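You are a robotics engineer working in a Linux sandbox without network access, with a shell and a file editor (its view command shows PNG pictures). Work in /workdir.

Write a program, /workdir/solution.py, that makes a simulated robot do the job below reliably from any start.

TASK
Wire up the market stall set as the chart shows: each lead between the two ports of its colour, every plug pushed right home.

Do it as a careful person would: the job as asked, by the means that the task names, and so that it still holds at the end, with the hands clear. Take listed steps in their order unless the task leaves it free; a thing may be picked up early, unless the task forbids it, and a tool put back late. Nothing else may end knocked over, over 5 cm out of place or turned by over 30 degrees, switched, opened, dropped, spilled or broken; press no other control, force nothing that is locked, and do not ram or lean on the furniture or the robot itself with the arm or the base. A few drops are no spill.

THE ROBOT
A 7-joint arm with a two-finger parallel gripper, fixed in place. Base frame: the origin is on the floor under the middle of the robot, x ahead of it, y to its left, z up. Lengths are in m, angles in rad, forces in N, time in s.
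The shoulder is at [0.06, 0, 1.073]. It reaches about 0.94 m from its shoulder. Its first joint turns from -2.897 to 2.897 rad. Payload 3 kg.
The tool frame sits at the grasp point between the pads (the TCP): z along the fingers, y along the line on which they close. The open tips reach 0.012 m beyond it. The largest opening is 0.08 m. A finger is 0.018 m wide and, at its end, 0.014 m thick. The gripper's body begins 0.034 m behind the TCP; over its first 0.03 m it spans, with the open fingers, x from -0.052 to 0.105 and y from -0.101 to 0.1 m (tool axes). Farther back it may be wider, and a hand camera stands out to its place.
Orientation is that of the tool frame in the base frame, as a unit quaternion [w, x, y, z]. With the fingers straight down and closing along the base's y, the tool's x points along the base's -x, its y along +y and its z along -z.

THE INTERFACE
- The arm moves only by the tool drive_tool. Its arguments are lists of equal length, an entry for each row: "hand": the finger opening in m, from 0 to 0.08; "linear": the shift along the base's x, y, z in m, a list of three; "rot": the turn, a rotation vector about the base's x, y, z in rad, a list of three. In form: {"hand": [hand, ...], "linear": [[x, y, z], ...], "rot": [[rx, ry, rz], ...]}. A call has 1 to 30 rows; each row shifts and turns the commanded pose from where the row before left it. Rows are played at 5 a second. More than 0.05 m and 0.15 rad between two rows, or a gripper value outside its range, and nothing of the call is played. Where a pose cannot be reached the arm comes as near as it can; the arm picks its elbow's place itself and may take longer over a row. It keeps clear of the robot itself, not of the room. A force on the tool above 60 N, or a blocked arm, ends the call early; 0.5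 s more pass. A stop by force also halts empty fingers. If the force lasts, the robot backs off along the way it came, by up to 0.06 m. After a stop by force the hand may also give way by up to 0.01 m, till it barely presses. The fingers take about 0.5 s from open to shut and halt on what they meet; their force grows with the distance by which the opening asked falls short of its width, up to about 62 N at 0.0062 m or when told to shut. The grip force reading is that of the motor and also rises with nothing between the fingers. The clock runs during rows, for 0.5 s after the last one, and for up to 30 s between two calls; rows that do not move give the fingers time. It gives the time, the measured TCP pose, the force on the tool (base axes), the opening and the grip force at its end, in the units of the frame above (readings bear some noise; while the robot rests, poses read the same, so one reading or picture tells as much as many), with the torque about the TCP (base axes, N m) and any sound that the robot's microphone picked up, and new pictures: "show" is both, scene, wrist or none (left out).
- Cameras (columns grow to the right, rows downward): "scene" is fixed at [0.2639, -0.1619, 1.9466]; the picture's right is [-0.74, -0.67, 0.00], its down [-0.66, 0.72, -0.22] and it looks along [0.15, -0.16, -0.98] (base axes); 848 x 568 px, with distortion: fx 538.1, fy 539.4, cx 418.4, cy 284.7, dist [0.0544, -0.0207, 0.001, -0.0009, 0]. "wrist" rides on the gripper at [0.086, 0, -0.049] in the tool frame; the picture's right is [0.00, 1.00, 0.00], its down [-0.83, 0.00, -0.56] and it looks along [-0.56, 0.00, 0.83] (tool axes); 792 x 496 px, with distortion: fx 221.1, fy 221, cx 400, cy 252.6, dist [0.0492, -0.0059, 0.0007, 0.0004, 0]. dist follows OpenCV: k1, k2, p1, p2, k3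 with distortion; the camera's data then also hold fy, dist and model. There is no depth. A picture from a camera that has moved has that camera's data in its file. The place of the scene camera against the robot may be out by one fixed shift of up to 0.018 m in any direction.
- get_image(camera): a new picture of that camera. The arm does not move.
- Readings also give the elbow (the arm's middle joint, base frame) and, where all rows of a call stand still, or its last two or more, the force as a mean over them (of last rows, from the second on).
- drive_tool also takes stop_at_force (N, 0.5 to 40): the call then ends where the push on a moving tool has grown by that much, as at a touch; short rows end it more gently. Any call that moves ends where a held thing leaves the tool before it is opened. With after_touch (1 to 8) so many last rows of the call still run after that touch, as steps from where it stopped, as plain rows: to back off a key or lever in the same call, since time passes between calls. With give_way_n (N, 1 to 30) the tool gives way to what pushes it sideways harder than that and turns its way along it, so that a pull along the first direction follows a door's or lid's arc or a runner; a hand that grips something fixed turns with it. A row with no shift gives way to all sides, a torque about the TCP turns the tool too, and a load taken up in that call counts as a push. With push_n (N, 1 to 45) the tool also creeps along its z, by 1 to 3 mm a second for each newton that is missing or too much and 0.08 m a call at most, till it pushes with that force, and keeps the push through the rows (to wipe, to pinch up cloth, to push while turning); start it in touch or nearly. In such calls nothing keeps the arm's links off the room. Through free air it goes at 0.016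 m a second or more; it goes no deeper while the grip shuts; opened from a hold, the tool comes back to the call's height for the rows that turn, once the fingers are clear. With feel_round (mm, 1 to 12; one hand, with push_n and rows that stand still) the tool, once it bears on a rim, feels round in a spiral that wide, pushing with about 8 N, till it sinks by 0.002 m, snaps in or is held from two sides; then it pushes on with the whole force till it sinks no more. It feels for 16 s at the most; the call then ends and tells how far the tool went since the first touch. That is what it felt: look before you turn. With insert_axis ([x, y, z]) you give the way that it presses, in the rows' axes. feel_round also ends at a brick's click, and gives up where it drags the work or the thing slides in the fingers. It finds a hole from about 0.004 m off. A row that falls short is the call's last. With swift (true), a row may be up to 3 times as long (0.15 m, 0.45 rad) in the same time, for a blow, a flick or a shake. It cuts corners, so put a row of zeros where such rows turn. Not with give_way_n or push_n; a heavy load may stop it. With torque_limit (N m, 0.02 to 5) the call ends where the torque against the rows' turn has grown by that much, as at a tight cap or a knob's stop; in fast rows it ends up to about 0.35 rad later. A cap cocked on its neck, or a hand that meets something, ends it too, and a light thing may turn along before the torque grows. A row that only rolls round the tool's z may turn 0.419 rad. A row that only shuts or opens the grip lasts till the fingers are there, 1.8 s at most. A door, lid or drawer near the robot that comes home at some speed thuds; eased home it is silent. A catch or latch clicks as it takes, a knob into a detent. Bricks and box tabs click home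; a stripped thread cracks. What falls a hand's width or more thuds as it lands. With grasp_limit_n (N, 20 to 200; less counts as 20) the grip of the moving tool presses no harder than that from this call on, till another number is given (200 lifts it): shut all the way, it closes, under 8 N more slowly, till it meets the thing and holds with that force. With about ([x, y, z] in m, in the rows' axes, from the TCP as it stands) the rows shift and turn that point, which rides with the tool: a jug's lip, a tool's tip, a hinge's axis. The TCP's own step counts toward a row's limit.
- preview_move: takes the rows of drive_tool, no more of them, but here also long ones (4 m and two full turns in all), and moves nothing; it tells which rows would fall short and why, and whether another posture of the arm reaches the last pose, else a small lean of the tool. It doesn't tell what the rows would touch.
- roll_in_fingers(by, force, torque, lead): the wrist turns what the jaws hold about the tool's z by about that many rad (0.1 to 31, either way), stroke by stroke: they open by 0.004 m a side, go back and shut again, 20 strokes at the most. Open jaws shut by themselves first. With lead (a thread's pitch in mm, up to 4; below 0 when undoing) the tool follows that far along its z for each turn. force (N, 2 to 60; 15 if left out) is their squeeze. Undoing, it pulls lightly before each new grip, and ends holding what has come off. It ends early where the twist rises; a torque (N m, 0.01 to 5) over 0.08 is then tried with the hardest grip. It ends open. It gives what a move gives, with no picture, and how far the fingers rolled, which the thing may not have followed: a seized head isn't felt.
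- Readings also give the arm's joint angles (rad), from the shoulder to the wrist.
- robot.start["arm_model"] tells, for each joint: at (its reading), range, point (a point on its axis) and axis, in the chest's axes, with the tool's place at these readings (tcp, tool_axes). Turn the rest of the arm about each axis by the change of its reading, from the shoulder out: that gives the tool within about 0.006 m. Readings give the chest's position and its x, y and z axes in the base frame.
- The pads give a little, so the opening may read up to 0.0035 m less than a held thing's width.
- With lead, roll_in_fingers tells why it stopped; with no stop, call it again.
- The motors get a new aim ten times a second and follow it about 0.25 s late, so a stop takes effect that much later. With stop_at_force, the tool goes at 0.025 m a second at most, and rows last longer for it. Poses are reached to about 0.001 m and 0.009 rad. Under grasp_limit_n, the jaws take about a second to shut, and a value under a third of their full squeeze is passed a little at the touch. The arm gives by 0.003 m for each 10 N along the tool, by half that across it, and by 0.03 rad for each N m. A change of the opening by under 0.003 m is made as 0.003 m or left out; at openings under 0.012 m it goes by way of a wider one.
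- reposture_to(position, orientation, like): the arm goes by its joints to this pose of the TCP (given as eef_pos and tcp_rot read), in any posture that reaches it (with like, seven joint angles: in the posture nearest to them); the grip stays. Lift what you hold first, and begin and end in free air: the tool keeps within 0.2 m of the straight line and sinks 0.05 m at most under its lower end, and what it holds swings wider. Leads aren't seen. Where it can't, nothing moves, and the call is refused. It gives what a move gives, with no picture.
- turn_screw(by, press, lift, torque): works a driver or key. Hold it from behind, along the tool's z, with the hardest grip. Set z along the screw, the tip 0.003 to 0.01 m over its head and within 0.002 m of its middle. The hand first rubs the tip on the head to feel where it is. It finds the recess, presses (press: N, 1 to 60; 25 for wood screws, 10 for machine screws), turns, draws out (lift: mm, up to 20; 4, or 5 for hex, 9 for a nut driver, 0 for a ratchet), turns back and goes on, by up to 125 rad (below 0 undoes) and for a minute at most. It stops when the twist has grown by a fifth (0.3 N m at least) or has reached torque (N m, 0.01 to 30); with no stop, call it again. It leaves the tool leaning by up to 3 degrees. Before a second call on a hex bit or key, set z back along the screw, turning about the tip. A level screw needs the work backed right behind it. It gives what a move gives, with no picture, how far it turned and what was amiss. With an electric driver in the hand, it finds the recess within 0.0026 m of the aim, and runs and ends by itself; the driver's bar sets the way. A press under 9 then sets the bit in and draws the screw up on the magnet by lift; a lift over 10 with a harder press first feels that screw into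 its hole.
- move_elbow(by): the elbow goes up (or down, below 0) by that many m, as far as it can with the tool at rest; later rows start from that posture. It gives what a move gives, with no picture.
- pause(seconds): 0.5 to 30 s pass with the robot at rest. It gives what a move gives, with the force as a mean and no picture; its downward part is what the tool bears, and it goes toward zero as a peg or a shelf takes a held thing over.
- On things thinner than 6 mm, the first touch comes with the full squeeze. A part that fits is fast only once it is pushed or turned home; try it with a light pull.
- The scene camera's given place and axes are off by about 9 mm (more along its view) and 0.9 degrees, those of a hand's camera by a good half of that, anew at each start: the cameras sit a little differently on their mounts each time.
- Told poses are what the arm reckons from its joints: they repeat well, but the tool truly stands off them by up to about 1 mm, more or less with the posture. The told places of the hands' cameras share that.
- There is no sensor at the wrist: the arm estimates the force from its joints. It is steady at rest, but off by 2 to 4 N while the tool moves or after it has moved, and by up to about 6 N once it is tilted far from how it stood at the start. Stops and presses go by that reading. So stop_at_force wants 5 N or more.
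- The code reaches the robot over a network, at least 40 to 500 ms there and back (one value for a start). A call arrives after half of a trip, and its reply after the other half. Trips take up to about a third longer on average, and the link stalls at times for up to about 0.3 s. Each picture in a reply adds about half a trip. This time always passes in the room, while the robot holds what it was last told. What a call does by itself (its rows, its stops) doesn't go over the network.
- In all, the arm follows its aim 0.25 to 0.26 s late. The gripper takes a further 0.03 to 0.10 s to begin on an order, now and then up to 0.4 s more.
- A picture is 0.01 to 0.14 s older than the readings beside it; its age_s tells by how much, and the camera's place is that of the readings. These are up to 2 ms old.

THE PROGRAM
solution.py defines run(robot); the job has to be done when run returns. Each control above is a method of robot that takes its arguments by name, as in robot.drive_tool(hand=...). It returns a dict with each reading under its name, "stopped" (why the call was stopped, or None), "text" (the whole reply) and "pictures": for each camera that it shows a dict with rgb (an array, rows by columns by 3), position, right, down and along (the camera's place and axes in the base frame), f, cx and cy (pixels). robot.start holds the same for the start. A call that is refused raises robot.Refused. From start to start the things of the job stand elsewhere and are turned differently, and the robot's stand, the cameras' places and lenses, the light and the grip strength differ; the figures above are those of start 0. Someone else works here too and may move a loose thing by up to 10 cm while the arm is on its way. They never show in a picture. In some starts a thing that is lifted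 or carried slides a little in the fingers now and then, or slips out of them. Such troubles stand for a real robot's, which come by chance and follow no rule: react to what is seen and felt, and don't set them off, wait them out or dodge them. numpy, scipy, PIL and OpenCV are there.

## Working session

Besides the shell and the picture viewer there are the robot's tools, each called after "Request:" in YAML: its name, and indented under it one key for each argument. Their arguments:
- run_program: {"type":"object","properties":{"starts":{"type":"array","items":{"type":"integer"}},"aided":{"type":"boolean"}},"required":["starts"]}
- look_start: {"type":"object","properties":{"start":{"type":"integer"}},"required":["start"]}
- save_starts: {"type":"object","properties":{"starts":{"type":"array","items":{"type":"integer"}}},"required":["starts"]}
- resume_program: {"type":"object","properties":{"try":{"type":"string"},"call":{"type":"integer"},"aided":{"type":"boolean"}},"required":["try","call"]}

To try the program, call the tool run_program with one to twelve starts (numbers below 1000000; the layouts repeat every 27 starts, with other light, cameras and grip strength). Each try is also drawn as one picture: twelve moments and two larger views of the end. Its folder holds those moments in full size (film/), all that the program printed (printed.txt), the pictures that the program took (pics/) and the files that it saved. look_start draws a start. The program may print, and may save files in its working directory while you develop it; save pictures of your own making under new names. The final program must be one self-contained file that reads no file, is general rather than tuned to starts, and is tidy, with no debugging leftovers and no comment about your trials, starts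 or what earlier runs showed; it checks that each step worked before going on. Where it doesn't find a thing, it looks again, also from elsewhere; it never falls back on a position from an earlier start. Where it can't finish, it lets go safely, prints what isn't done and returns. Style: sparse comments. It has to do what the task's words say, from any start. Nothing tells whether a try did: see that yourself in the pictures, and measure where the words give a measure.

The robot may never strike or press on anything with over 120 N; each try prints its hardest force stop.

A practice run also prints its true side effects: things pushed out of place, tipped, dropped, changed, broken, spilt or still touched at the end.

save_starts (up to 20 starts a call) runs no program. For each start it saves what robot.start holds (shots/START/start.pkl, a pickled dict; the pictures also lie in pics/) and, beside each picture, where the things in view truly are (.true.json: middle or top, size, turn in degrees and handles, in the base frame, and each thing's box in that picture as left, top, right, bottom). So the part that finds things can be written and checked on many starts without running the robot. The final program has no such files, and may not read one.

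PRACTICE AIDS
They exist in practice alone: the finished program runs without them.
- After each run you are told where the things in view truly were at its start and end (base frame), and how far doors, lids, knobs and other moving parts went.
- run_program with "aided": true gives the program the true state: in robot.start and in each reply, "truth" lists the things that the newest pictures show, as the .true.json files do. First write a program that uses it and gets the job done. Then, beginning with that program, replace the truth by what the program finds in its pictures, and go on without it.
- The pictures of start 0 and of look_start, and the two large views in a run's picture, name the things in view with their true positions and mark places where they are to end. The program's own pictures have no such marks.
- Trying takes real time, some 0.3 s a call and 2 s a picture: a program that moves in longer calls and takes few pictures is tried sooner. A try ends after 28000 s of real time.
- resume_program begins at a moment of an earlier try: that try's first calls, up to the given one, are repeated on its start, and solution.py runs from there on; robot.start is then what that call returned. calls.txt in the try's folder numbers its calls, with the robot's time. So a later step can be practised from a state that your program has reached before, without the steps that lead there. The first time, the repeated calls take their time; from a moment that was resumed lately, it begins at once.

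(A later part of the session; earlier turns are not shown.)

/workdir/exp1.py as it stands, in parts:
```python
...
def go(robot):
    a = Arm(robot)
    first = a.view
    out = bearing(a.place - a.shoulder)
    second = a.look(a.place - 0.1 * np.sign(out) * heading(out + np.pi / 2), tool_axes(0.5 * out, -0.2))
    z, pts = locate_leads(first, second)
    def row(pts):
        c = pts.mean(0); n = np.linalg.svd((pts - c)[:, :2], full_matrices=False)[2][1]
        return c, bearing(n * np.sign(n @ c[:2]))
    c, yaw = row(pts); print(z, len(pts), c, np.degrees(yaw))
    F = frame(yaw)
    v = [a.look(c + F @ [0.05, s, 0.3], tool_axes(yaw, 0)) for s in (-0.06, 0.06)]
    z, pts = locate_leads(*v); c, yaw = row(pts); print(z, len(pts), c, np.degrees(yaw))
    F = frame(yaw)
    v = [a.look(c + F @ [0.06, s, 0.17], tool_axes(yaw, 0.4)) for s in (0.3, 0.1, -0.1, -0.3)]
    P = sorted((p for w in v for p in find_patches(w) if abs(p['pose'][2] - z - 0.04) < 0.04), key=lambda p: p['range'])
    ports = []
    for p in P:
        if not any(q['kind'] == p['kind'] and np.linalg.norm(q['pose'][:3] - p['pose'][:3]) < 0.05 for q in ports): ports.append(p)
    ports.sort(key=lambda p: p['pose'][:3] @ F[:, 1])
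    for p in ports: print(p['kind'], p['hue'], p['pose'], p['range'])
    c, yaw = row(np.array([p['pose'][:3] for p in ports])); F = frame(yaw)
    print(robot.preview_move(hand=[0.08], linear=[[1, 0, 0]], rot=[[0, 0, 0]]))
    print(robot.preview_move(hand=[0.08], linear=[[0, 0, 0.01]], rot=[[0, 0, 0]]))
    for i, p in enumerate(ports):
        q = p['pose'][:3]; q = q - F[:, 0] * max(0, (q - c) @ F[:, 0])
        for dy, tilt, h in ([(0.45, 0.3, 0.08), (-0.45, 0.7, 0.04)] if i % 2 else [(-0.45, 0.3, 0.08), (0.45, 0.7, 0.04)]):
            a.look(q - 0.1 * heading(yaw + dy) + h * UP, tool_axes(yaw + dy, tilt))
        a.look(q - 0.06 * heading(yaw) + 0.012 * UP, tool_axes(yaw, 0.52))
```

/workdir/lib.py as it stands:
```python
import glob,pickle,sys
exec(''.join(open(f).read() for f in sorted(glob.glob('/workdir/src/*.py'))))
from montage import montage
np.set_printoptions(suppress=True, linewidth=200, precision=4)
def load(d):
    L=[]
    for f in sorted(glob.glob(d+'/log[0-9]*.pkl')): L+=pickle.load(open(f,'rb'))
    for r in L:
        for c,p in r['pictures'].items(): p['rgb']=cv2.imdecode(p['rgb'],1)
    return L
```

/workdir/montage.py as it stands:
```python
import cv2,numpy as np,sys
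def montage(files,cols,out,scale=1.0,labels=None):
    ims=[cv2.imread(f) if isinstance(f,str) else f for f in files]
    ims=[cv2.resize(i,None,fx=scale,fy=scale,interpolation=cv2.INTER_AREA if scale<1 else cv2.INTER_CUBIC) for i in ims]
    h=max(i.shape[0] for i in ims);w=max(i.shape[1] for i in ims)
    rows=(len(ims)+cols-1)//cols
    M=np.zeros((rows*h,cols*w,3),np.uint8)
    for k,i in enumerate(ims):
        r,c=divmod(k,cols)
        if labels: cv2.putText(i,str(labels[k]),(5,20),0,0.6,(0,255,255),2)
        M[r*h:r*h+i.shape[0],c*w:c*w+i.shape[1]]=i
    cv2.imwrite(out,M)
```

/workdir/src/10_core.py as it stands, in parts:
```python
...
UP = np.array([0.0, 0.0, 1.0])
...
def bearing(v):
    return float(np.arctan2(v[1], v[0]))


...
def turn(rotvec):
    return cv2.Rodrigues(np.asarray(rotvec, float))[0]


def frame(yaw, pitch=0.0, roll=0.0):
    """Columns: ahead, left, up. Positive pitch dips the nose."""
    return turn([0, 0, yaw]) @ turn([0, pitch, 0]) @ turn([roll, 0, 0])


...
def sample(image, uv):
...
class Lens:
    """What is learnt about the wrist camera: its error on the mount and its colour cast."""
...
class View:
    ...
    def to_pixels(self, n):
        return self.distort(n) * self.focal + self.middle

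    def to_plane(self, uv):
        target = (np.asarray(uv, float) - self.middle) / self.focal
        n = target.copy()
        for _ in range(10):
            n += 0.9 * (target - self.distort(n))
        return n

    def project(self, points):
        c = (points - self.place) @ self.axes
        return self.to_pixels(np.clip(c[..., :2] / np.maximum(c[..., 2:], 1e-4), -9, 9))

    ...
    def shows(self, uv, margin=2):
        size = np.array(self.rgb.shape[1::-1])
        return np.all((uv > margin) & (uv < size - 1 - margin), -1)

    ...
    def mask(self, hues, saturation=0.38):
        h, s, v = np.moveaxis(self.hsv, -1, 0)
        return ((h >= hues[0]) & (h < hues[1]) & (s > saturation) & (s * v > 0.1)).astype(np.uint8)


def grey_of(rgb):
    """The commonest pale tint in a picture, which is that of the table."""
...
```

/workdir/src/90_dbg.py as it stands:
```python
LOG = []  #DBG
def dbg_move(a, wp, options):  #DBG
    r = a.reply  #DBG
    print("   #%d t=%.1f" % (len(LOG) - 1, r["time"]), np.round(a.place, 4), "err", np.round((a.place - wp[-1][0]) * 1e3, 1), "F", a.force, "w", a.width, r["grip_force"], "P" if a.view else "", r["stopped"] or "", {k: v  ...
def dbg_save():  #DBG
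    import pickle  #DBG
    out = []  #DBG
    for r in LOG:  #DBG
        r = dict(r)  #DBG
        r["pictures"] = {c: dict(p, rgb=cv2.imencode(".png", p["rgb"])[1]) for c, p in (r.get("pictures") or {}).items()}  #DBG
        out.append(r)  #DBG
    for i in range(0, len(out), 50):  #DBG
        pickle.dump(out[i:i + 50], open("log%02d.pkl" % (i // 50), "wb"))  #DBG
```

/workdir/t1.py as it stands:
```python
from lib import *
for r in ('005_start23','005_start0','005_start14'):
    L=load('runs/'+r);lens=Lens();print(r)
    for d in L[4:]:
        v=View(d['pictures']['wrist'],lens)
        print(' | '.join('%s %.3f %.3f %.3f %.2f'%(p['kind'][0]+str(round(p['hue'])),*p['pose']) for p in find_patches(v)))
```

View /workdir/viz/a.png

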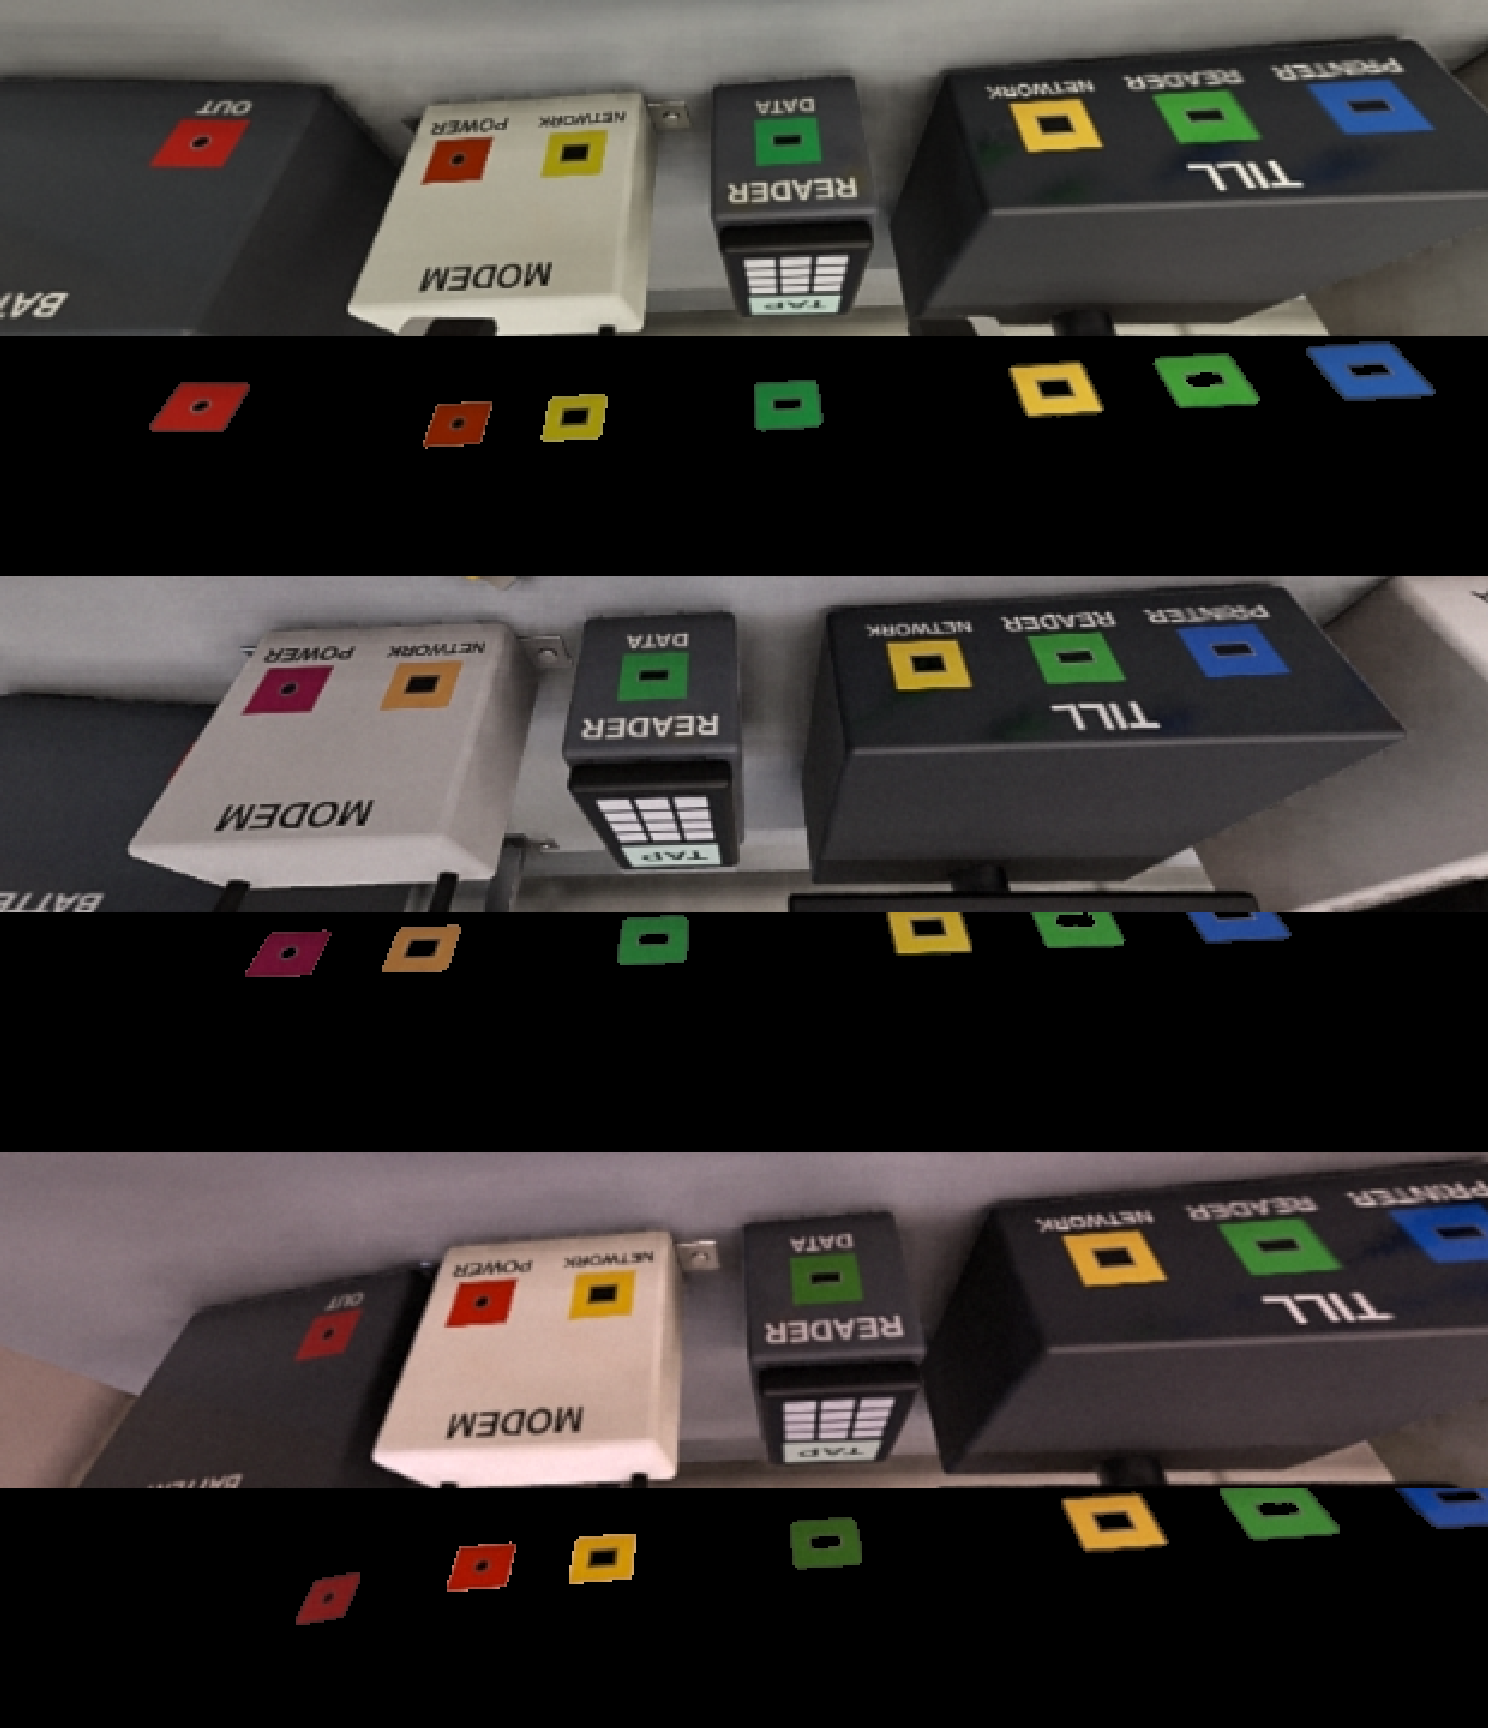

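```bash
cd /workdir; cat > src/20_ports.py <<'E'
# ---------------------------------------------------------------- ports

PATCH = np.array([0.0, 0.030, 0.026])
SQUARE = np.array([[0, 1, 1], [0, -1, 1], [0, -1, -1], [0, 1, -1]]) / 2.0
PORT_HUES = [(-60, 78), (78, 180), (180, 280)]


def edge_offsets(image, uv, normal, reach):
    """How far out along the normals an image falls from 1 to 0, and its values either side."""
    steps = np.arange(-reach, reach + 0.01, 0.25)
    profile = sample(image, uv[:, None] + steps[:, None] * normal[:, None])
    inner, outer = profile[:, :3].mean(1), profile[:, -3:].mean(1)
    share = (profile - outer[:, None]) / np.maximum(inner - outer, 0.2)[:, None]
    return np.clip((share - 0.2) / 0.6, 0, 1).sum(1) * 0.25 - reach - 0.125, inner, outer


def tint_image(view, inside, outside):
    """1 for the colour found at the inside pixels, 0 for any shade of that at the outside ones."""
    rgb = view.rgb.astype(np.float32)
    colour = np.median(sample(rgb, inside), 0)
    ground = np.median(sample(rgb, outside), 0) + 40
    weights = colour - ground * (colour @ ground) / (ground @ ground)
    return rgb @ np.float32(weights / max(weights @ colour, 1.0))


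def sharpen_quad(view, quad):
    middle = quad.mean(0)
    ring = np.r_[quad, (quad + np.roll(quad, 1, 0)) / 2] - middle
    image = tint_image(view, middle + 0.7 * ring, middle + 1.35 * ring)
    for _ in range(3):
        lines = []
        sides = np.linalg.norm(quad - np.roll(quad, -1, 0), axis=1)
        if sides.min() < 5:
            return None
        for a, b, length in zip(quad, np.roll(quad, -1, 0), sides):
            normal = np.array([b[1] - a[1], a[0] - b[0]]) / length
            depth = normal @ (a - quad.mean(0))
            normal *= np.sign(depth)
            uv = a + np.linspace(0.18, 0.82, max(6, int(length * 0.7)))[:, None] * (b - a)
            reach = np.clip(np.round(abs(depth) * 1.6) / 4, 2, 4)
            n = view.to_plane(uv + edge_offsets(image, uv, normal[None], reach)[0][:, None] * normal)
            across = np.linalg.svd(n - n.mean(0), full_matrices=False)[2][1]
            if np.std(n @ across) * view.focal[0] > 0.35:
                return None
            lines.append([*across, -across @ n.mean(0)])
        corners = np.cross(np.roll(lines, 1, 0), lines)
        if np.abs(corners[:, 2]).min() < 0.2:
            return None
        quad = view.to_pixels(corners[:, :2] / corners[:, 2:])
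    return quad


def patch_corners(pose):
    return pose[:3] + (PATCH * SQUARE) @ frame(pose[3]).T


def measure_patch(view, quad):
    rays = view.rays(quad)
    rays /= np.linalg.norm(rays, axis=1, keepdims=True)
    yaw = bearing(rays.mean(0))
    local = rays @ frame(yaw)
    by_side = np.argsort(local[:, 1] / local[:, 0])
    right, left = (sorted(pair, key=lambda i: local[i, 2]) for pair in (by_side[:2], by_side[2:]))
    quad = quad[[left[1], right[1], right[0], left[0]]]
    guess = view.place + rays.mean(0) * PATCH[1] * 1.2 / np.linalg.norm(rays[0] - rays[2])
    fit = least_squares(lambda x: (view.project(patch_corners(x)) - quad).ravel(), [*guess, yaw],
                        x_scale=[0.01, 0.01, 0.01, 0.3], max_nfev=30)
    size = np.sqrt(cv2.contourArea(np.float32(quad)))
    if np.abs(fit.fun).max() > 0.5 + 0.02 * size:
        return None
    up, side = np.mgrid[-0.009:0.00901:0.0005, -0.011:0.01101:0.0005]
    uv = view.project(fit.x[:3] + np.stack([0 * up, side, up], -1) @ frame(fit.x[3]).T)
    hsv = sample(view.hsv, uv)
    rim = (np.abs(up) > 0.0075) | (np.abs(side) > 0.0095)
    chroma = hsv[..., 1] * hsv[..., 2]
    dark = np.clip(1 - chroma / np.median(chroma[rim]), 0, 1)
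    if dark[np.hypot(up, side) < 0.0015].mean() < 0.25:
        return None
    return {"hue": np.median(hsv[..., 0][rim]), "hole": dark[~rim].sum() * 0.25, "quad": quad, "size": size,
            "pose": fit.x, "view": view}


def find_patches(view):
    """Upright coloured patches with a dark hole in the middle."""
    found = []
    for hues in PORT_HUES:
        for contour in cv2.findContours(view.mask(hues), cv2.RETR_EXTERNAL, cv2.CHAIN_APPROX_SIMPLE)[0]:
            hull = cv2.convexHull(contour)
            area = cv2.contourArea(hull)
            if not 70 < area < 12000 or cv2.contourArea(contour) < 0.75 * area or len(hull) < 4:
                continue
            quad = cv2.approxPolyN(hull.astype(np.float32), 4).reshape(-1, 2).astype(float)
            quad = sharpen_quad(view, quad) if len(quad) == 4 and view.shows(quad, 5).all() else None
            found.append(None if quad is None else measure_patch(view, quad))
    return [patch for patch in found if patch]


E
sed -i "s/p\['kind'\]\[0\]+str(round(p\['hue'\]))/'h%d a%d s%d'%(p['hue'],p['hole'],p['size'])/" t1.py; python3 t1.py
```

```text
005_start23
h45 a122 s23 0.713 0.036 0.771 -0.23 | h16 a142 s25 0.784 0.314 0.767 -0.24 | h24 a143 s34 0.794 0.457 0.770 -0.09 | h138 a83 s22 0.687 -0.080 0.770 -0.24 | h115 a91 s23 0.728 0.088 0.769 -0.23 | h218 a97 s23 0.741 0.148 0.770 -0.22 | h215 a99 s23 0.773 0.254 0.765 -0.25
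h22 a40 s48 0.693 0.099 0.896 -0.19 | h19 a39 s20 0.650 -0.248 0.767 -0.22 | h55 a129 s21 0.666 -0.198 0.764 -0.24 | h45 a133 s22 0.712 0.029 0.770 -0.23 | h17 a138 s28 0.782 0.314 0.769 -0.23 | h138 a91 s21 0.687 -0.088 0.768 -0.24 | h115 a94 s23 0.727 0.086 0.769 -0.23 | h217 a93 s24 0.739 0.144 0.770 -0.23 | h215 a104 s26 0.772 0.258 0.766 -0.23
h14 a44 s20 0.655 -0.256 0.763 -0.24 | h55 a134 s20 0.666 -0.193 0.766 -0.22 | h3 a47 s23 0.598 -0.346 0.768 -0.36 | h46 a132 s24 0.711 0.026 0.771 -0.23 | h138 a94 s22 0.687 -0.090 0.768 -0.24 | h115 a97 s26 0.726 0.084 0.770 -0.23 | h218 a94 s28 0.736 0.139 0.772 -0.24
h15 a45 s21 0.655 -0.250 0.765 -0.23 | h56 a137 s22 0.669 -0.191 0.765 -0.19 | h3 a48 s22 0.596 -0.347 0.770 -0.35 | h46 a129 s28 0.707 0.020 0.772 -0.23 | h138 a95 s25 0.683 -0.092 0.771 -0.24
005_start0
h48 a130 s25 0.557 -0.329 0.798 -0.86 | h4 a138 s24 0.776 -0.143 0.794 -0.85 | h18 a145 s30 0.861 -0.042 0.794 -0.63 | h120 a93 s25 0.601 -0.290 0.798 -0.85 | h220 a94 s25 0.646 -0.251 0.797 -0.85 | h207 a103 s24 0.732 -0.185 0.791 -0.86
h25 a87 s51 0.630 -0.234 0.923 -0.80 | h31 a135 s24 0.384 -0.485 0.794 -0.86 | h48 a136 s24 0.553 -0.333 0.796 -0.85 | h5 a140 s26 0.777 -0.144 0.791 -0.85 | h129 a90 s24 0.464 -0.412 0.795 -0.86 | h119 a95 s24 0.598 -0.296 0.794 -0.87 | h219 a96 s24 0.642 -0.256 0.795 -0.87 | h208 a104 s25 0.735 -0.185 0.789 -0.85
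h-21 a48 s22 0.339 -0.527 0.792 -0.85 | h31 a133 s22 0.384 -0.484 0.793 -0.85 | h48 a136 s24 0.553 -0.337 0.793 -0.83 | h130 a93 s23 0.463 -0.415 0.794 -0.83 | h118 a100 s25 0.596 -0.298 0.794 -0.86 | h220 a98 s26 0.638 -0.259 0.795 -0.87 | h208 a103 s28 0.735 -0.184 0.789 -0.86
h0 a41 s19 0.313 -0.628 0.793 -1.06 | h-21 a52 s21 0.343 -0.529 0.789 -0.86 | h32 a135 s22 0.386 -0.486 0.791 -0.83 | h48 a129 s27 0.545 -0.339 0.795 -0.87 | h130 a101 s24 0.462 -0.417 0.793 -0.85
005_start14
h44 a124 s24 0.510 0.502 0.794 0.59 | h27 a140 s26 0.353 0.744 0.788 0.59 | h103 a81 s23 0.574 0.406 0.795 0.58 | h116 a94 s24 0.478 0.551 0.794 0.60 | h219 a94 s24 0.443 0.599 0.794 0.61 | h224 a104 s25 0.388 0.695 0.787 0.61
h23 a41 s51 0.459 0.530 0.917 0.58 | h12 a39 s21 0.674 0.264 0.792 0.60 | h48 a127 s21 0.646 0.311 0.789 0.58 | h44 a130 s24 0.512 0.498 0.794 0.60 | h27 a140 s31 0.352 0.746 0.787 0.59 | h101 a92 s22 0.580 0.400 0.793 0.59 | h115 a94 s24 0.481 0.547 0.791 0.61 | h219 a99 s26 0.448 0.596 0.791 0.59 | h225 a101 s29 0.386 0.696 0.787 0.60
h1 a34 s18 0.732 0.199 0.796 0.77 | h8 a45 s20 0.681 0.262 0.787 0.60 | h48 a133 s21 0.645 0.313 0.788 0.59 | h46 a129 s26 0.515 0.494 0.792 0.60 | h101 a95 s23 0.582 0.398 0.791 0.59 | h115 a96 s28 0.482 0.545 0.791 0.59 | h218 a78 s30 0.449 0.592 0.791 0.58
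h1 a41 s19 0.742 0.196 0.791 0.75 | h9 a43 s21 0.680 0.267 0.786 0.61 | h49 a133 s23 0.645 0.317 0.786 0.62 | h100 a90 s26 0.583 0.394 0.792 0.58
```

```bash
cd /workdir; python3 - <<'E'
s=open('exp1.py').read()
s=s.replace("key=lambda p: p['range']","key=lambda p: -p['size']").replace("q['kind'] == p['kind'] and np.linalg.norm(q['pose'][:3] - p['pose'][:3]) < 0.05","np.linalg.norm(q['pose'][:3] - p['pose'][:3]) < 0.03").replace("    for p in ports: print(p['kind'], p['hue'], p['pose'], p['range'])\n","    print(len(ports))\n")
open('exp1.py','w').write(s)
s=open('src/90_dbg.py').read()
s=s.replace('    print("   #%d','    dbg("   #%d').replace("LOG = []  #DBG\n",'LOG = []  #DBG\ndef dbg(*a):  #DBG\n    print(*a, file=open("dbg.txt", "a"))  #DBG\n')
open('src/90_dbg.py','w').write(s)
E
cat src/[1-4]0*.py src/90_dbg.py exp1.py > solution.py
```

```text
(no output)
```

Request:
run_program:
  starts: [23,0,14]
  aided: true

```text
start 23: the program ran to its end; ended at 87 s after 39 calls; force stops 0; side effects: none; picture: runs/006_start23/film.png
truly, at the start (base frame, m): orange lead middle [0.484, 0.441, 0.734]; orange plug middle [0.611, 0.454, 0.74], turned -104.0 degrees; orange plug middle [0.59, 0.37, 0.74], turned -104.0 degrees; blue lead middle [0.531, 0.223, 0.735]; blue plug middle [0.649, 0.267, 0.737], turned -90.0 degrees; blue plug middle [0.65, 0.181, 0.737], turned -90.0 degrees; green lead middle [0.503, 0.058, 0.735]; green plug middle [0.596, 0.132, 0.737], turned -74.0 degrees; green plug middle [0.637, 0.053, 0.737], turned -79.0 degrees; yellow lead middle [0.49, 0.021, 0.737]; yellow plug middle [0.611, -0.02, 0.74], turned -128.0 degrees; yellow plug middle [0.557, -0.087, 0.74], turned -127.0 degrees; red lead middle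 [0.39, -0.216, 0.735]; red plug middle [0.493, -0.143, 0.738], turned -75.0 degrees; red plug middle [0.515, -0.226, 0.738], turned -75.0 degrees; battery pack middle [0.674, -0.416, 0.816], turned -111.0 degrees
truly, at the end (base frame, m): orange lead middle [0.484, 0.441, 0.734]; orange plug middle [0.611, 0.454, 0.74], turned -104.0 degrees; orange plug middle [0.59, 0.37, 0.74], turned -104.0 degrees; blue lead middle [0.531, 0.223, 0.735]; blue plug middle [0.649, 0.267, 0.737], turned -90.0 degrees; green lead middle [0.503, 0.058, 0.735]; green plug middle [0.596, 0.132, 0.737], turned -74.0 degrees; yellow lead middle [0.49, 0.021, 0.737]; yellow plug middle [0.557, -0.087, 0.74], turned -127.0 degrees; red lead middle [0.39, -0.216, 0.735]; red plug middle [0.493, -0.143, 0.738], turned -75.0 degrees; red plug middle [0.515, -0.226, 0.738], turned -75.0 degrees; stall cash drawer middle [0.936, 0.492, 0.78], turned -95.0 degrees; stall till middle [0.813, 0.07, 0.861], turned -103.0 degrees
ch': '', 'truth': [{'name': 'orange lead', 'centre': [0.484, 0.441, 0.734], 'corners': [[0.442, 0.495, 0.733], [0.415, 0.42, 0.732], [0.567, 0.376, 0.74], [0.588, 0.46, 0.74]], 'top_z': 0.74}, {'name': 'orange plug', 'centre': [0.611, 0.454, 0.74], 'size': [0.015, 0.015, 0.051], 'yaw': -104.0, 'tilt': 90, 'foot_top_z': [0.732, 0.747]}, {'name': 'orange plug', 'centre': [0.59, 0.37, 0.74], 'size': [0.015, 0.015, 0.051], 'yaw': -104.0, 'tilt': 90, 'foot_top_z': [0.732, 0.747]}, {'name': 'blue lead', 'centre': [0.531, 0.223, 0.735], 'corners': [[0.465, 0.254, 0.734], [0.466, 0.192, 0.734], [0.628, 0.181, 0.737], [0.628, 0.267, 0.737]], 'top_z': 0.737}, {'name': 'blue plug', 'centre': [0.649, 0.267, 0.737], 'size': [0.017, 0.01, 0.047], 'yaw': -90.0, 'tilt': 90, 'foot_top_z':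 [0.732, 0.742]}, {'name': 'blue plug', 'centre': [0.65, 0.181, 0.737], 'size': [0.017, 0.01, 0.047], 'yaw': -90.0, 'tilt': 90, 'foot_top_z': [0.732, 0.742]}, {'name': 'green lead', 'centre': [0.503, 0.058, 0.735], 'corners': [[0.426, 0.062, 0.734], [0.456, 0.006, 0.734], [0.616, 0.049, 0.737], [0.575, 0.126, 0.737]], 'top_z': 0.737}, {'name': 'green plug', 'centre': [0.596, 0.132, 0.737], 'size': [0.017, 0.01, 0.047], 'yaw': -74.0, 'tilt': 90, 'foot_top_z': [0.732, 0.742]}, {'name': 'green plug', 'centre': [0.637, 0.053, 0.737], 'size': [0.017, 0.01, 0.047], 'yaw': -79.0, 'tilt': 90, 'foot_top_z': [0.732, 0.742]}, {'name': 'yellow lead', 'centre': [0.49, 0.021, 0.737], 'corners': [[0.419, 0.031, 0.737], [0.538, -0.073, 0.74], [0.593, -0.005, 0.741], [0.475, 0.088, 0.737]], 'top_z': 0.741}, {'name': 'yellow plug', 'centre': [0.611, -0.02, 0.74], 'size': [0.015, 0.015, 0.051], 'yaw': -128.0, 'tilt': 88, 'foot_top_z': [0.732, 0.748]}, {'name': 'yellow plug', 'centre': [0.557, -0.087, 0.74], 'size': [0.015, 0.015, 0.051], 'yaw': -127.0, 'tilt': 90, 'foot_top_z': [0.732, 0.747]}, {'name': 'red lead', 'centre': [0.39, -0.216, 0.735], 'corners': [[0.326, -0.191, 0.734], [0.333, -0.265, 0.734], [0.494, -0.232, 0.738], [0.472, -0.149, 0.738]], 'top_z': 0.738}, {'name': 'red plug', 'centre': [0.493, -0.143, 0.738], 'size': [0.012, 0.012, 0.048], 'yaw': -75.0, 'tilt': 90, 'foot_top_z': [0.732, 0.744]}, {'name': 'red plug', 'centre': [0.515, -0.226, 0.738], 'size': [0.012, 0.012, 0.048], 'yaw': -75.0, 'tilt': 90, 'foot_top_z': [0.732, 0.744]}, {'name': 'battery pack', 'centre': [0.674, -0.416, 0.816], 'size': [0.16, 0.2, 0.167], 'yaw': -111.0, 'tilt': 0, 'foot_top_z': [0.732, 0.9]}], 'pictures': {}}

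start 0: the program ran to its end; ended at 84 s after 39 calls; force stops 0; side effects: none; picture: runs/006_start0/film.png
truly, at the start (base frame, m): orange lead middle [0.667, 0.025, 0.748]; orange plug middle [0.783, -0.006, 0.751], turned -123.0 degrees; orange plug middle [0.746, -0.082, 0.752], turned -129.0 degrees; blue lead middle [0.637, -0.022, 0.746]; blue plug middle [0.708, -0.128, 0.749], turned -168.0 degrees; blue plug middle [0.623, -0.145, 0.749], turned -162.0 degrees; green lead middle [0.433, -0.211, 0.746]; green plug middle [0.559, -0.202, 0.749], turned -106.0 degrees; green plug middle [0.536, -0.285, 0.749], turned -106.0 degrees; yellow lead middle [0.277, -0.36, 0.746]; yellow plug middle [0.404, -0.348, 0.751], turned -104.0 degrees; yellow plug middle [0.382, -0.432, 0.751], turned -104.0 degrees; red lead middle [0.189, -0.217, 0.744]; red plug middle [0.307, -0.262, 0.75], turned -131.0 degrees; red plug middle [0.251, -0.327, 0.75], turned -130.0 degrees
truly, at the end (base frame, m): orange lead middle [0.667, 0.025, 0.748]; orange plug middle [0.783, -0.006, 0.751], turned -123.0 degrees; orange plug middle [0.746, -0.082, 0.752], turned -129.0 degrees; blue lead middle [0.637, -0.022, 0.746]; blue plug middle [0.708, -0.128, 0.749], turned -168.0 degrees; blue plug middle [0.623, -0.145, 0.749], turned -162.0 degrees; green lead middle [0.433, -0.211, 0.746]; green plug middle [0.559, -0.202, 0.749], turned -106.0 degrees; green plug middle [0.536, -0.285, 0.749], turned -106.0 degrees; yellow lead middle [0.277, -0.36, 0.746]; yellow plug middle [0.404, -0.348, 0.751], turned -104.0 degrees; yellow plug middle [0.382, -0.432, 0.751], turned -104.0 degrees; red lead middle [0.189, -0.217, 0.744]; red plug middle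 [0.307, -0.262, 0.75], turned -131.0 degrees; red plug middle [0.251, -0.327, 0.75], turned -130.0 degrees; stall cash drawer middle [1.005, -0.099, 0.791], turned -127.0 degrees
orange lead', 'centre': [0.667, 0.025, 0.748], 'corners': [[0.64, 0.092, 0.746], [0.597, 0.03, 0.75], [0.728, -0.067, 0.753], [0.763, 0.006, 0.751]], 'top_z': 0.753}, {'name': 'orange plug', 'centre': [0.783, -0.006, 0.751], 'size': [0.015, 0.015, 0.051], 'yaw': -123.0, 'tilt': 90, 'foot_top_z': [0.744, 0.759]}, {'name': 'orange plug', 'centre': [0.746, -0.082, 0.752], 'size': [0.015, 0.015, 0.051], 'yaw': -129.0, 'tilt': 88, 'foot_top_z': [0.743, 0.76]}, {'name': 'blue lead', 'centre': [0.637, -0.022, 0.746], 'corners': [[0.592, 0.034, 0.746], [0.616, -0.124, 0.749], [0.704, -0.107, 0.749], [0.658, 0.045, 0.746]], 'top_z': 0.749}, {'name': 'blue plug', 'centre': [0.708, -0.128, 0.749], 'size': [0.017, 0.01, 0.047], 'yaw': -168.0, 'tilt': 90, 'foot_top_z': [0.744, 0.754]}, {'name': 'blue plug', 'centre': [0.623, -0.145, 0.749], 'size': [0.017, 0.01, 0.047], 'yaw': -162.0, 'tilt': 90, 'foot_top_z': [0.744, 0.754]}, {'name': 'green lead', 'centre': [0.433, -0.211, 0.746], 'corners': [[0.378, -0.162, 0.746], [0.363, -0.228, 0.746], [0.515, -0.279, 0.749], [0.538, -0.196, 0.749]], 'top_z': 0.749}, {'name': 'green plug', 'centre': [0.559, -0.202, 0.749], 'size': [0.017, 0.01, 0.047], 'yaw': -106.0, 'tilt': 90, 'foot_top_z': [0.744, 0.754]}, {'name': 'green plug', 'centre': [0.536, -0.285, 0.749], 'size': [0.017, 0.01, 0.047], 'yaw': -106.0, 'tilt': 90, 'foot_top_z': [0.744, 0.754]}, {'name': 'yellow lead', 'centre': [0.277, -0.36, 0.746], 'corners': [[0.235, -0.305, 0.746], [0.208, -0.38, 0.746], [0.359, -0.426, 0.751], [0.381, -0.343, 0.751]], 'top_z': 0.751}, {'name': 'yellow plug', 'centre': [0.404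, -0.348, 0.751], 'size': [0.015, 0.015, 0.051], 'yaw': -104.0, 'tilt': 90, 'foot_top_z': [0.744, 0.759]}, {'name': 'yellow plug', 'centre': [0.382, -0.432, 0.751], 'size': [0.015, 0.015, 0.051], 'yaw': -104.0, 'tilt': 90, 'foot_top_z': [0.744, 0.759]}, {'name': 'red lead', 'centre': [0.189, -0.217, 0.744], 'corners': [[0.174, -0.151, 0.739], [0.116, -0.198, 0.738], [0.234, -0.313, 0.75], [0.29, -0.248, 0.75]], 'top_z': 0.75}, {'name': 'red plug', 'centre': [0.307, -0.262, 0.75], 'size': [0.012, 0.012, 0.048], 'yaw': -131.0, 'tilt': 90, 'foot_top_z': [0.744, 0.756]}, {'name': 'red plug', 'centre': [0.251, -0.327, 0.75], 'size': [0.012, 0.012, 0.048], 'yaw': -130.0, 'tilt': 89, 'foot_top_z': [0.744, 0.756]}, {'name': 'battery pack', 'centre': [0.335, -0.74, 0.827], 'size': [0.16, 0.2, 0.167], 'yaw': -150.0, 'tilt': 0, 'foot_top_z': [0.744, 0.911]}], 'pictures': {}}

start 14: the program ran to its end; ended at 84 s after 36 calls; force stops 0; side effects: none; picture: runs/006_start14/film.png
truly, at the start (base frame, m): orange lead middle [0.101, 0.742, 0.748]; orange plug middle [0.187, 0.836, 0.752], turned -62.0 degrees; orange plug middle [0.227, 0.76, 0.752], turned -62.0 degrees; blue lead middle [0.291, 0.537, 0.747]; blue plug middle [0.308, 0.659, 0.75], turned -23.0 degrees; blue plug middle [0.387, 0.624, 0.75], turned -23.0 degrees; green lead middle [0.281, 0.398, 0.747]; green plug middle [0.347, 0.505, 0.75], turned -52.0 degrees; green plug middle [0.4, 0.437, 0.75], turned -52.0 degrees; yellow lead middle [0.4, 0.335, 0.748]; yellow plug middle [0.493, 0.422, 0.752], turned -67.0 degrees; yellow plug middle [0.527, 0.343, 0.752], turned -67.0 degrees; red lead middle [0.493, 0.145, 0.748]; red plug middle [0.594, 0.221, 0.751], turned -73.0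 degrees; red plug middle [0.619, 0.138, 0.751], turned -73.0 degrees; stall till middle [0.56, 0.606, 0.874], turned -56.0 degrees
truly, at the end (base frame, m): orange lead middle [0.101, 0.742, 0.748]; orange plug middle [0.187, 0.836, 0.752], turned -62.0 degrees; orange plug middle [0.227, 0.76, 0.752], turned -62.0 degrees; blue lead middle [0.291, 0.537, 0.747]; blue plug middle [0.308, 0.659, 0.75], turned -23.0 degrees; blue plug middle [0.387, 0.624, 0.75], turned -23.0 degrees; green lead middle [0.281, 0.398, 0.747]; green plug middle [0.347, 0.505, 0.75], turned -52.0 degrees; green plug middle [0.4, 0.437, 0.75], turned -52.0 degrees; yellow lead middle [0.4, 0.335, 0.748]; yellow plug middle [0.493, 0.422, 0.752], turned -67.0 degrees; yellow plug middle [0.527, 0.343, 0.752], turned -67.0 degrees; red lead middle [0.493, 0.145, 0.748]; red plug middle [0.594, 0.221, 0.751], turned -73.0 degrees; red plug middle [0.619, 0.138, 0.751], turned -73.0 degrees; stall cash drawer middle [0.348, 0.942, 0.792], turned -56.0 degrees
, 'every row is in reach': '', 'truth': [{'name': 'orange lead', 'centre': [0.101, 0.742, 0.748], 'corners': [[0.063, 0.681, 0.747], [0.206, 0.749, 0.752], [0.166, 0.825, 0.752], [0.033, 0.754, 0.747]], 'top_z': 0.752}, {'name': 'orange plug', 'centre': [0.187, 0.836, 0.752], 'size': [0.015, 0.015, 0.051], 'yaw': -62.0, 'tilt': 90, 'foot_top_z': [0.745, 0.76]}, {'name': 'orange plug', 'centre': [0.227, 0.76, 0.752], 'size': [0.015, 0.015, 0.051], 'yaw': -62.0, 'tilt': 90, 'foot_top_z': [0.745, 0.76]}, {'name': 'blue lead', 'centre': [0.291, 0.537, 0.747], 'corners': [[0.23, 0.492, 0.747], [0.286, 0.468, 0.747], [0.379, 0.605, 0.75], [0.3, 0.639, 0.75]], 'top_z': 0.75}, {'name': 'blue plug', 'centre': [0.308, 0.659, 0.75], 'size': [0.017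, 0.01, 0.047], 'yaw': -23.0, 'tilt': 90, 'foot_top_z': [0.745, 0.755]}, {'name': 'blue plug', 'centre': [0.387, 0.624, 0.75], 'size': [0.017, 0.01, 0.047], 'yaw': -23.0, 'tilt': 90, 'foot_top_z': [0.745, 0.755]}, {'name': 'green lead', 'centre': [0.281, 0.398, 0.747], 'corners': [[0.208, 0.382, 0.747], [0.249, 0.332, 0.747], [0.383, 0.424, 0.75], [0.33, 0.492, 0.75]], 'top_z': 0.75}, {'name': 'green plug', 'centre': [0.347, 0.505, 0.75], 'size': [0.017, 0.01, 0.047], 'yaw': -52.0, 'tilt': 90, 'foot_top_z': [0.745, 0.755]}, {'name': 'green plug', 'centre': [0.4, 0.437, 0.75], 'size': [0.017, 0.01, 0.047], 'yaw': -52.0, 'tilt': 90, 'foot_top_z': [0.745, 0.755]}, {'name': 'yellow lead', 'centre': [0.4, 0.335, 0.748], 'corners': [[0.358, 0.277, 0.747], [0.505, 0.334, 0.752], [0.471, 0.413, 0.752], [0.333, 0.353, 0.747]], 'top_z': 0.752}, {'name': 'yellow plug', 'centre': [0.493, 0.422, 0.752], 'size': [0.015, 0.015, 0.051], 'yaw': -67.0, 'tilt': 90, 'foot_top_z': [0.745, 0.76]}, {'name': 'yellow plug', 'centre': [0.527, 0.343, 0.752], 'size': [0.015, 0.015, 0.051], 'yaw': -67.0, 'tilt': 90, 'foot_top_z': [0.745, 0.76]}, {'name': 'red lead', 'centre': [0.493, 0.145, 0.748], 'corners': [[0.438, 0.094, 0.747], [0.598, 0.132, 0.751], [0.573, 0.214, 0.751], [0.429, 0.168, 0.747]], 'top_z': 0.751}, {'name': 'red plug', 'centre': [0.594, 0.221, 0.751], 'size': [0.012, 0.012, 0.048], 'yaw': -73.0, 'tilt': 90, 'foot_top_z': [0.745, 0.757]}, {'name': 'red plug', 'centre': [0.619, 0.138, 0.751], 'size': [0.012, 0.012, 0.048], 'yaw': -73.0, 'tilt': 90, 'foot_top_z': [0.745, 0.757]}, {'name': 'battery pack', 'centre': [0.845, 0.243, 0.829], 'size': [0.16, 0.2, 0.167], 'yaw': -46.0, 'tilt': 0, 'foot_top_z': [0.745, 0.912]}], 'pictures': {}}
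```

```bash
cd /workdir; cut -c1-420 runs/006_start14/printed.txt | tail -3; cat > t3.py <<'E'
from lib import *
import time
def centre(view,quad):
    n=np.c_[view.to_plane(quad),np.ones(4)];c=np.cross(np.cross(n[0],n[2]),np.cross(n[1],n[3]));return view.to_pixels(c[:2]/c[2])
for r in sys.argv[1:]:
    L=load('runs/'+r);lens=Lens();print(r)
    V=[View(d['pictures']['wrist'],lens) for d in L];lens.white=grey_of(V[2].rgb)
    z=[t for t in L[0]['truth'] if 'plug' in t['name']][0]['foot_top_z'][0]
    P=sorted((p for v in V[4:] for p in find_patches(v) if abs(p['pose'][2]-z-0.04)<0.03),key=lambda p:np.linalg.norm(p['pose'][:3]-p['view'].place))
    ports=[]
    for p in P:
        for i,q in enumerate(ports):
            if np.linalg.norm(q['pose'][:3]-p['pose'][:3])<0.025: p['i']=i;break
        else: p['i']=len(ports);ports.append(p)
    P=[p for p in P if np.linalg.norm(p['pose'][:3]-p['view'].place)<0.36]
    for p in P:p['c']=centre(p['view'],p['quad'])
    I=np.array([p['i'] for p in P]);TP=np.array([p['view'].told_place for p in P]);TA=np.array([p['view'].told_axes for p in P]);Q=np.array([p['quad'] for p in P]);C=np.array([p['c'] for p in P])
    out=np.sign(Q-C[:,None])
    def res(x):
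        X=x[6:].reshape(-1,7)[I]
        left=np.c_[-np.sin(X[:,3]),np.cos(X[:,3]),0*X[:,3]]
        S=np.r_[SQUARE,[[0,0,0]]]
        pts=X[:,None,:3]+S[None,:,1:2]*(left*X[:,4:5])[:,None]+S[None,:,2:3]*(UP*X[:,5:6])[:,None]
        c=(np.einsum('nkj,nji->nki',pts-TP[:,None],TA)-x[:3])@turn(x[3:6])
        uv=V[0].to_pixels(c[...,:2]/c[...,2:])
        e=uv[:,4]-C
        return np.r_[e.ravel(),0.7*(uv[:,:4]+out*X[:,6,None,None]-Q-e[:,None]).ravel()]
    x0=np.r_[np.zeros(6),np.concatenate([[*q['pose'],.03,.026,0] for q in ports])]
    f=least_squares(res,x0,loss='soft_l1',f_scale=0.3,x_scale='jac')
    print('n',len(P),'cam',f.x[:3]*1e3,np.degrees(f.x[3:6]),'rms c',f.fun[:2*len(P)].reshape(-1,2).std(0),'corner',f.fun[2*len(P):].std()/.7,'z',z)
    X=f.x[6:].reshape(-1,7);Fm=frame(np.median(X[:,3]));o=np.argsort(X[:,:3]@Fm[:,1])
    for i in o: print('%4d %4d n=%2d'%(ports[i]['hue'],ports[i]['hole'],(I==i).sum()),np.round((X[i,:3]-X[o[4],:3])@Fm*1e3,2),X[i,:3],'yaw %.2f'%np.degrees(X[i,3]),np.round(X[i,4:6]*1e3,2),'%.2f'%X[i,6])
    pickle.dump((f.x[:6],X[o]),open('runs/'+r+'/ba.pkl','wb'))
E
python3 t3.py 006_start23 006_start0 006_start14; awk '{print}' runs/006_start14/dbg.txt | tail -4
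```

```text
9
{'stopped': None, 'text': 'would fall short: row 1 (row 1: the arm is stretched; short by 0.676 m and 0.0 rad; no clear posture reaches the last pose from here)', 'would fall short': 'row 1 (row 1: the arm is stretched; short by 0.676 m and 0.0 rad; no clear posture reaches the last pose from here)', 'truth': [{'name': 'orange lead', 'centre': [0.101, 0.742, 0.748], 'corners': [[0.063, 0.681, 0.747], [0.206, 0.749, 0
{'stopped': None, 'text': 'every row is in reach', 'every row is in reach': '', 'truth': [{'name': 'orange lead', 'centre': [0.101, 0.742, 0.748], 'corners': [[0.063, 0.681, 0.747], [0.206, 0.749, 0.752], [0.166, 0.825, 0.752], [0.033, 0.754, 0.747]], 'top_z': 0.752}, {'name': 'orange plug', 'centre': [0.187, 0.836, 0.752], 'size': [0.015, 0.015, 0.051], 'yaw': -62.0, 'tilt': 90, 'foot_top_z': [0.745, 0.76]}, {'name'
006_start23
n 118 cam [ 4.8639  1.2071 -7.6746] [ 0.1884 -0.1585 -0.1025] rms c [0.1647 0.2005] corner 0.15372162039481016 z 0.732
   3   53 n= 8 [ -26.98 -392.93    0.07] [ 0.5942 -0.3431  0.7722] yaw -20.81 [30.21 26.17] 0.01
  11   49 n=11 [   0.2  -284.97   -0.06] [ 0.6455 -0.2443  0.7721] yaw -13.28 [30.18 26.13] -0.24
  53  154 n=12 [   0.14 -224.97    0.1 ] [ 0.6593 -0.1859  0.7722] yaw -13.16 [29.93 25.91] -0.06
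 137  104 n=13 [   0.11 -120.05    0.08] [ 0.6834 -0.0838  0.7722] yaw -13.33 [30.18 26.2 ] 0.04
  42  149 n=12 [0. 0. 0.] [0.7109 0.0331 0.7721] yaw -13.27 [30.26 26.25] 0.14
 115  106 n=14 [ 0.04 59.92  0.02] [0.7248 0.0914 0.7721] yaw -13.41 [30.08 26.13] 0.13
 218  107 n=14 [ -0.02 120.05   0.01] [0.7386 0.1499 0.7721] yaw -13.44 [30.17 26.37] 0.10
 215  110 n=14 [ -0.03 234.93   0.06] [0.765  0.2617 0.7722] yaw -13.31 [30.03 25.89] -0.10
  14  148 n=12 [ -0.11 295.03   0.09] [0.7788 0.3202 0.7722] yaw -13.31 [30.07 26.03] -0.00
  22  142 n= 8 [-19.89 438.52   0.18] [0.7926 0.4644 0.7723] yaw -4.83 [30.29 26.27] 0.12
  22   90 n= 0 [-9240.46 11071.78  5707.33] [-5.7318 12.9351  6.4794] yaw -19.06 [23153.84 34629.48] 13.24
006_start0
n 123 cam [ 0.9064 -2.8806 10.9395] [0.0385 0.3689 0.1337] rms c [0.1925 0.1607] corner 0.18118430873917807 z 0.744
   1   51 n= 8 [  61.52 -372.09    0.17] [ 0.3205 -0.6327  0.7841] yaw -59.98 [30.14 26.12] 0.02
 -22   49 n=11 [   0.39 -284.93   -0.06] [ 0.3461 -0.5294  0.7839] yaw -49.04 [30.16 26.2 ] -0.25
  27  146 n=11 [   0.27 -224.89    0.01] [ 0.3913 -0.4899  0.7839] yaw -48.95 [30.18 26.19] -0.07
 128  104 n=14 [   0.12 -119.98    0.01] [ 0.4703 -0.4209  0.7839] yaw -48.93 [30.16 26.1 ] 0.07
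  45  150 n=15 [0. 0. 0.] [ 0.5607 -0.342   0.7839] yaw -48.95 [30.11 26.05] 0.21
 118  106 n=14 [-0.04 60.04 -0.03] [ 0.606  -0.3025  0.7839] yaw -49.03 [30.08 26.11] 0.13
 221  109 n=15 [ -0.29 119.94  -0.02] [ 0.651  -0.263   0.7839] yaw -48.99 [30.16 26.23] 0.11
 207  108 n=15 [ -0.26 234.95  -0.02] [ 0.7377 -0.1875  0.7839] yaw -48.77 [30.07 25.95] -0.13
   2  148 n=12 [ -0.29 294.91  -0.06] [ 0.7829 -0.1481  0.7839] yaw -48.88 [30.12 26.1 ] -0.00
  16  146 n= 8 [-20.43 426.05  -0.08] [ 0.8686 -0.0468  0.7838] yaw -36.44 [30.15 26.13] 0.21
006_start14
n 106 cam [ 4.6473 -0.8046  6.1018] [0.3161 0.1757 0.1934] rms c [0.1985 0.2327] corner 0.16270653740924665 z 0.745
   1   52 n= 9 [  18.54 -377.3     0.12] [0.744  0.2031 0.7849] yaw 43.88 [30.06 26.  ] 0.13
   7   48 n=11 [  -0.17 -284.67    0.03] [0.6767 0.2694 0.7848] yaw 33.98 [30.06 26.07] -0.24
  46  151 n=12 [  -0.12 -224.77    0.12] [0.6432 0.3191 0.7849] yaw 34.12 [29.95 25.96] -0.10
  99   98 n=13 [  -0.21 -119.84    0.12] [0.5845 0.4061 0.7849] yaw 33.91 [30.07 26.05] 0.10
  42  147 n=15 [0. 0. 0.] [0.5177 0.5056 0.7848] yaw 33.91 [30.05 26.05] 0.31
 115  105 n=12 [ 0.18 59.97 -0.06] [0.4843 0.5554 0.7847] yaw 33.88 [30.25 26.34] 0.08
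 219  109 n=14 [  0.2  119.95  -0.15] [0.4508 0.6051 0.7846] yaw 34.00 [30.09 26.28] 0.16
 224  110 n=11 [  0.38 234.86  -0.07] [0.3867 0.7005 0.7847] yaw 33.96 [30.07 26.04] -0.17
  26  156 n= 9 [  0.31 294.81  -0.08] [0.3531 0.7502 0.7847] yaw 34.07 [29.91 25.92] -0.06
  24   87 n= 0 [31728.98 34474.8  57204.18] [ 7.5511 46.828  57.9889] yaw 11256.49 [ 29437.83 207726.14] -33.07
   #31 t=76.2 [0.3329 0.6593 0.8003] err [-0.7  0.2  0.8] F [-0.93 -0.51  0.72] w 0.0799 0.0 P  
   #32 t=78.4 [0.2477 0.7278 0.8679] err [-1.2 -0.   1.3] F [ 0.88 -0.92  1.03] w 0.0799 0.0 P  
   #33 t=81.2 [0.2972 0.6566 0.8277] err [-1.6  0.1  1.1] F [-0.43  0.58 -0.66] w 0.0799 0.1 P  
   #34 t=83.4 [0.2973 0.7093 0.7996] err [-1.2 -0.1  1. ] F [ 1.17 -2.4   0.52] w 0.0799 0.0 P  
```

```bash
cd /workdir; cat > t4.py <<'E'
from lib import *
L=load('runs/006_start0');lens=Lens();lens.error,X=pickle.load(open('runs/006_start0/ba.pkl','rb'))
V=[View(d['pictures']['wrist'],lens) for d in L]
ims=[]
for i,k in ((0,9),(1,7),(3,6),(5,5),(8,4),(9,36)):
    Fm=frame(X[i,3]);up,side=np.mgrid[0.14:-0.05:-0.0004,0.12:-0.12:-0.0004]
    im=sample(V[k].rgb,V[k].project(X[i,:3]+np.stack([0*up,side,up],-1)@Fm.T))[:,:,::-1].copy()
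    for h in range(0,180,20):
        y=int((0.18-h/1e3)/0.0004);cv2.line(im,(0,y),(600,y),(0,200,200),1);cv2.putText(im,str(h),(0,y-2),0,0.4,(0,255,255))
    for h in range(-100,101,20):
        x=int((0.12-h/1e3)/0.0004);cv2.line(im,(x,430),(x,470),(0,200,200),1);cv2.putText(im,str(h),(x,470),0,0.4,(0,255,255))
    ims.append(im)
montage(ims,3,'viz/a.png')
E
python3 t4.py
```

```text
(no output)
```

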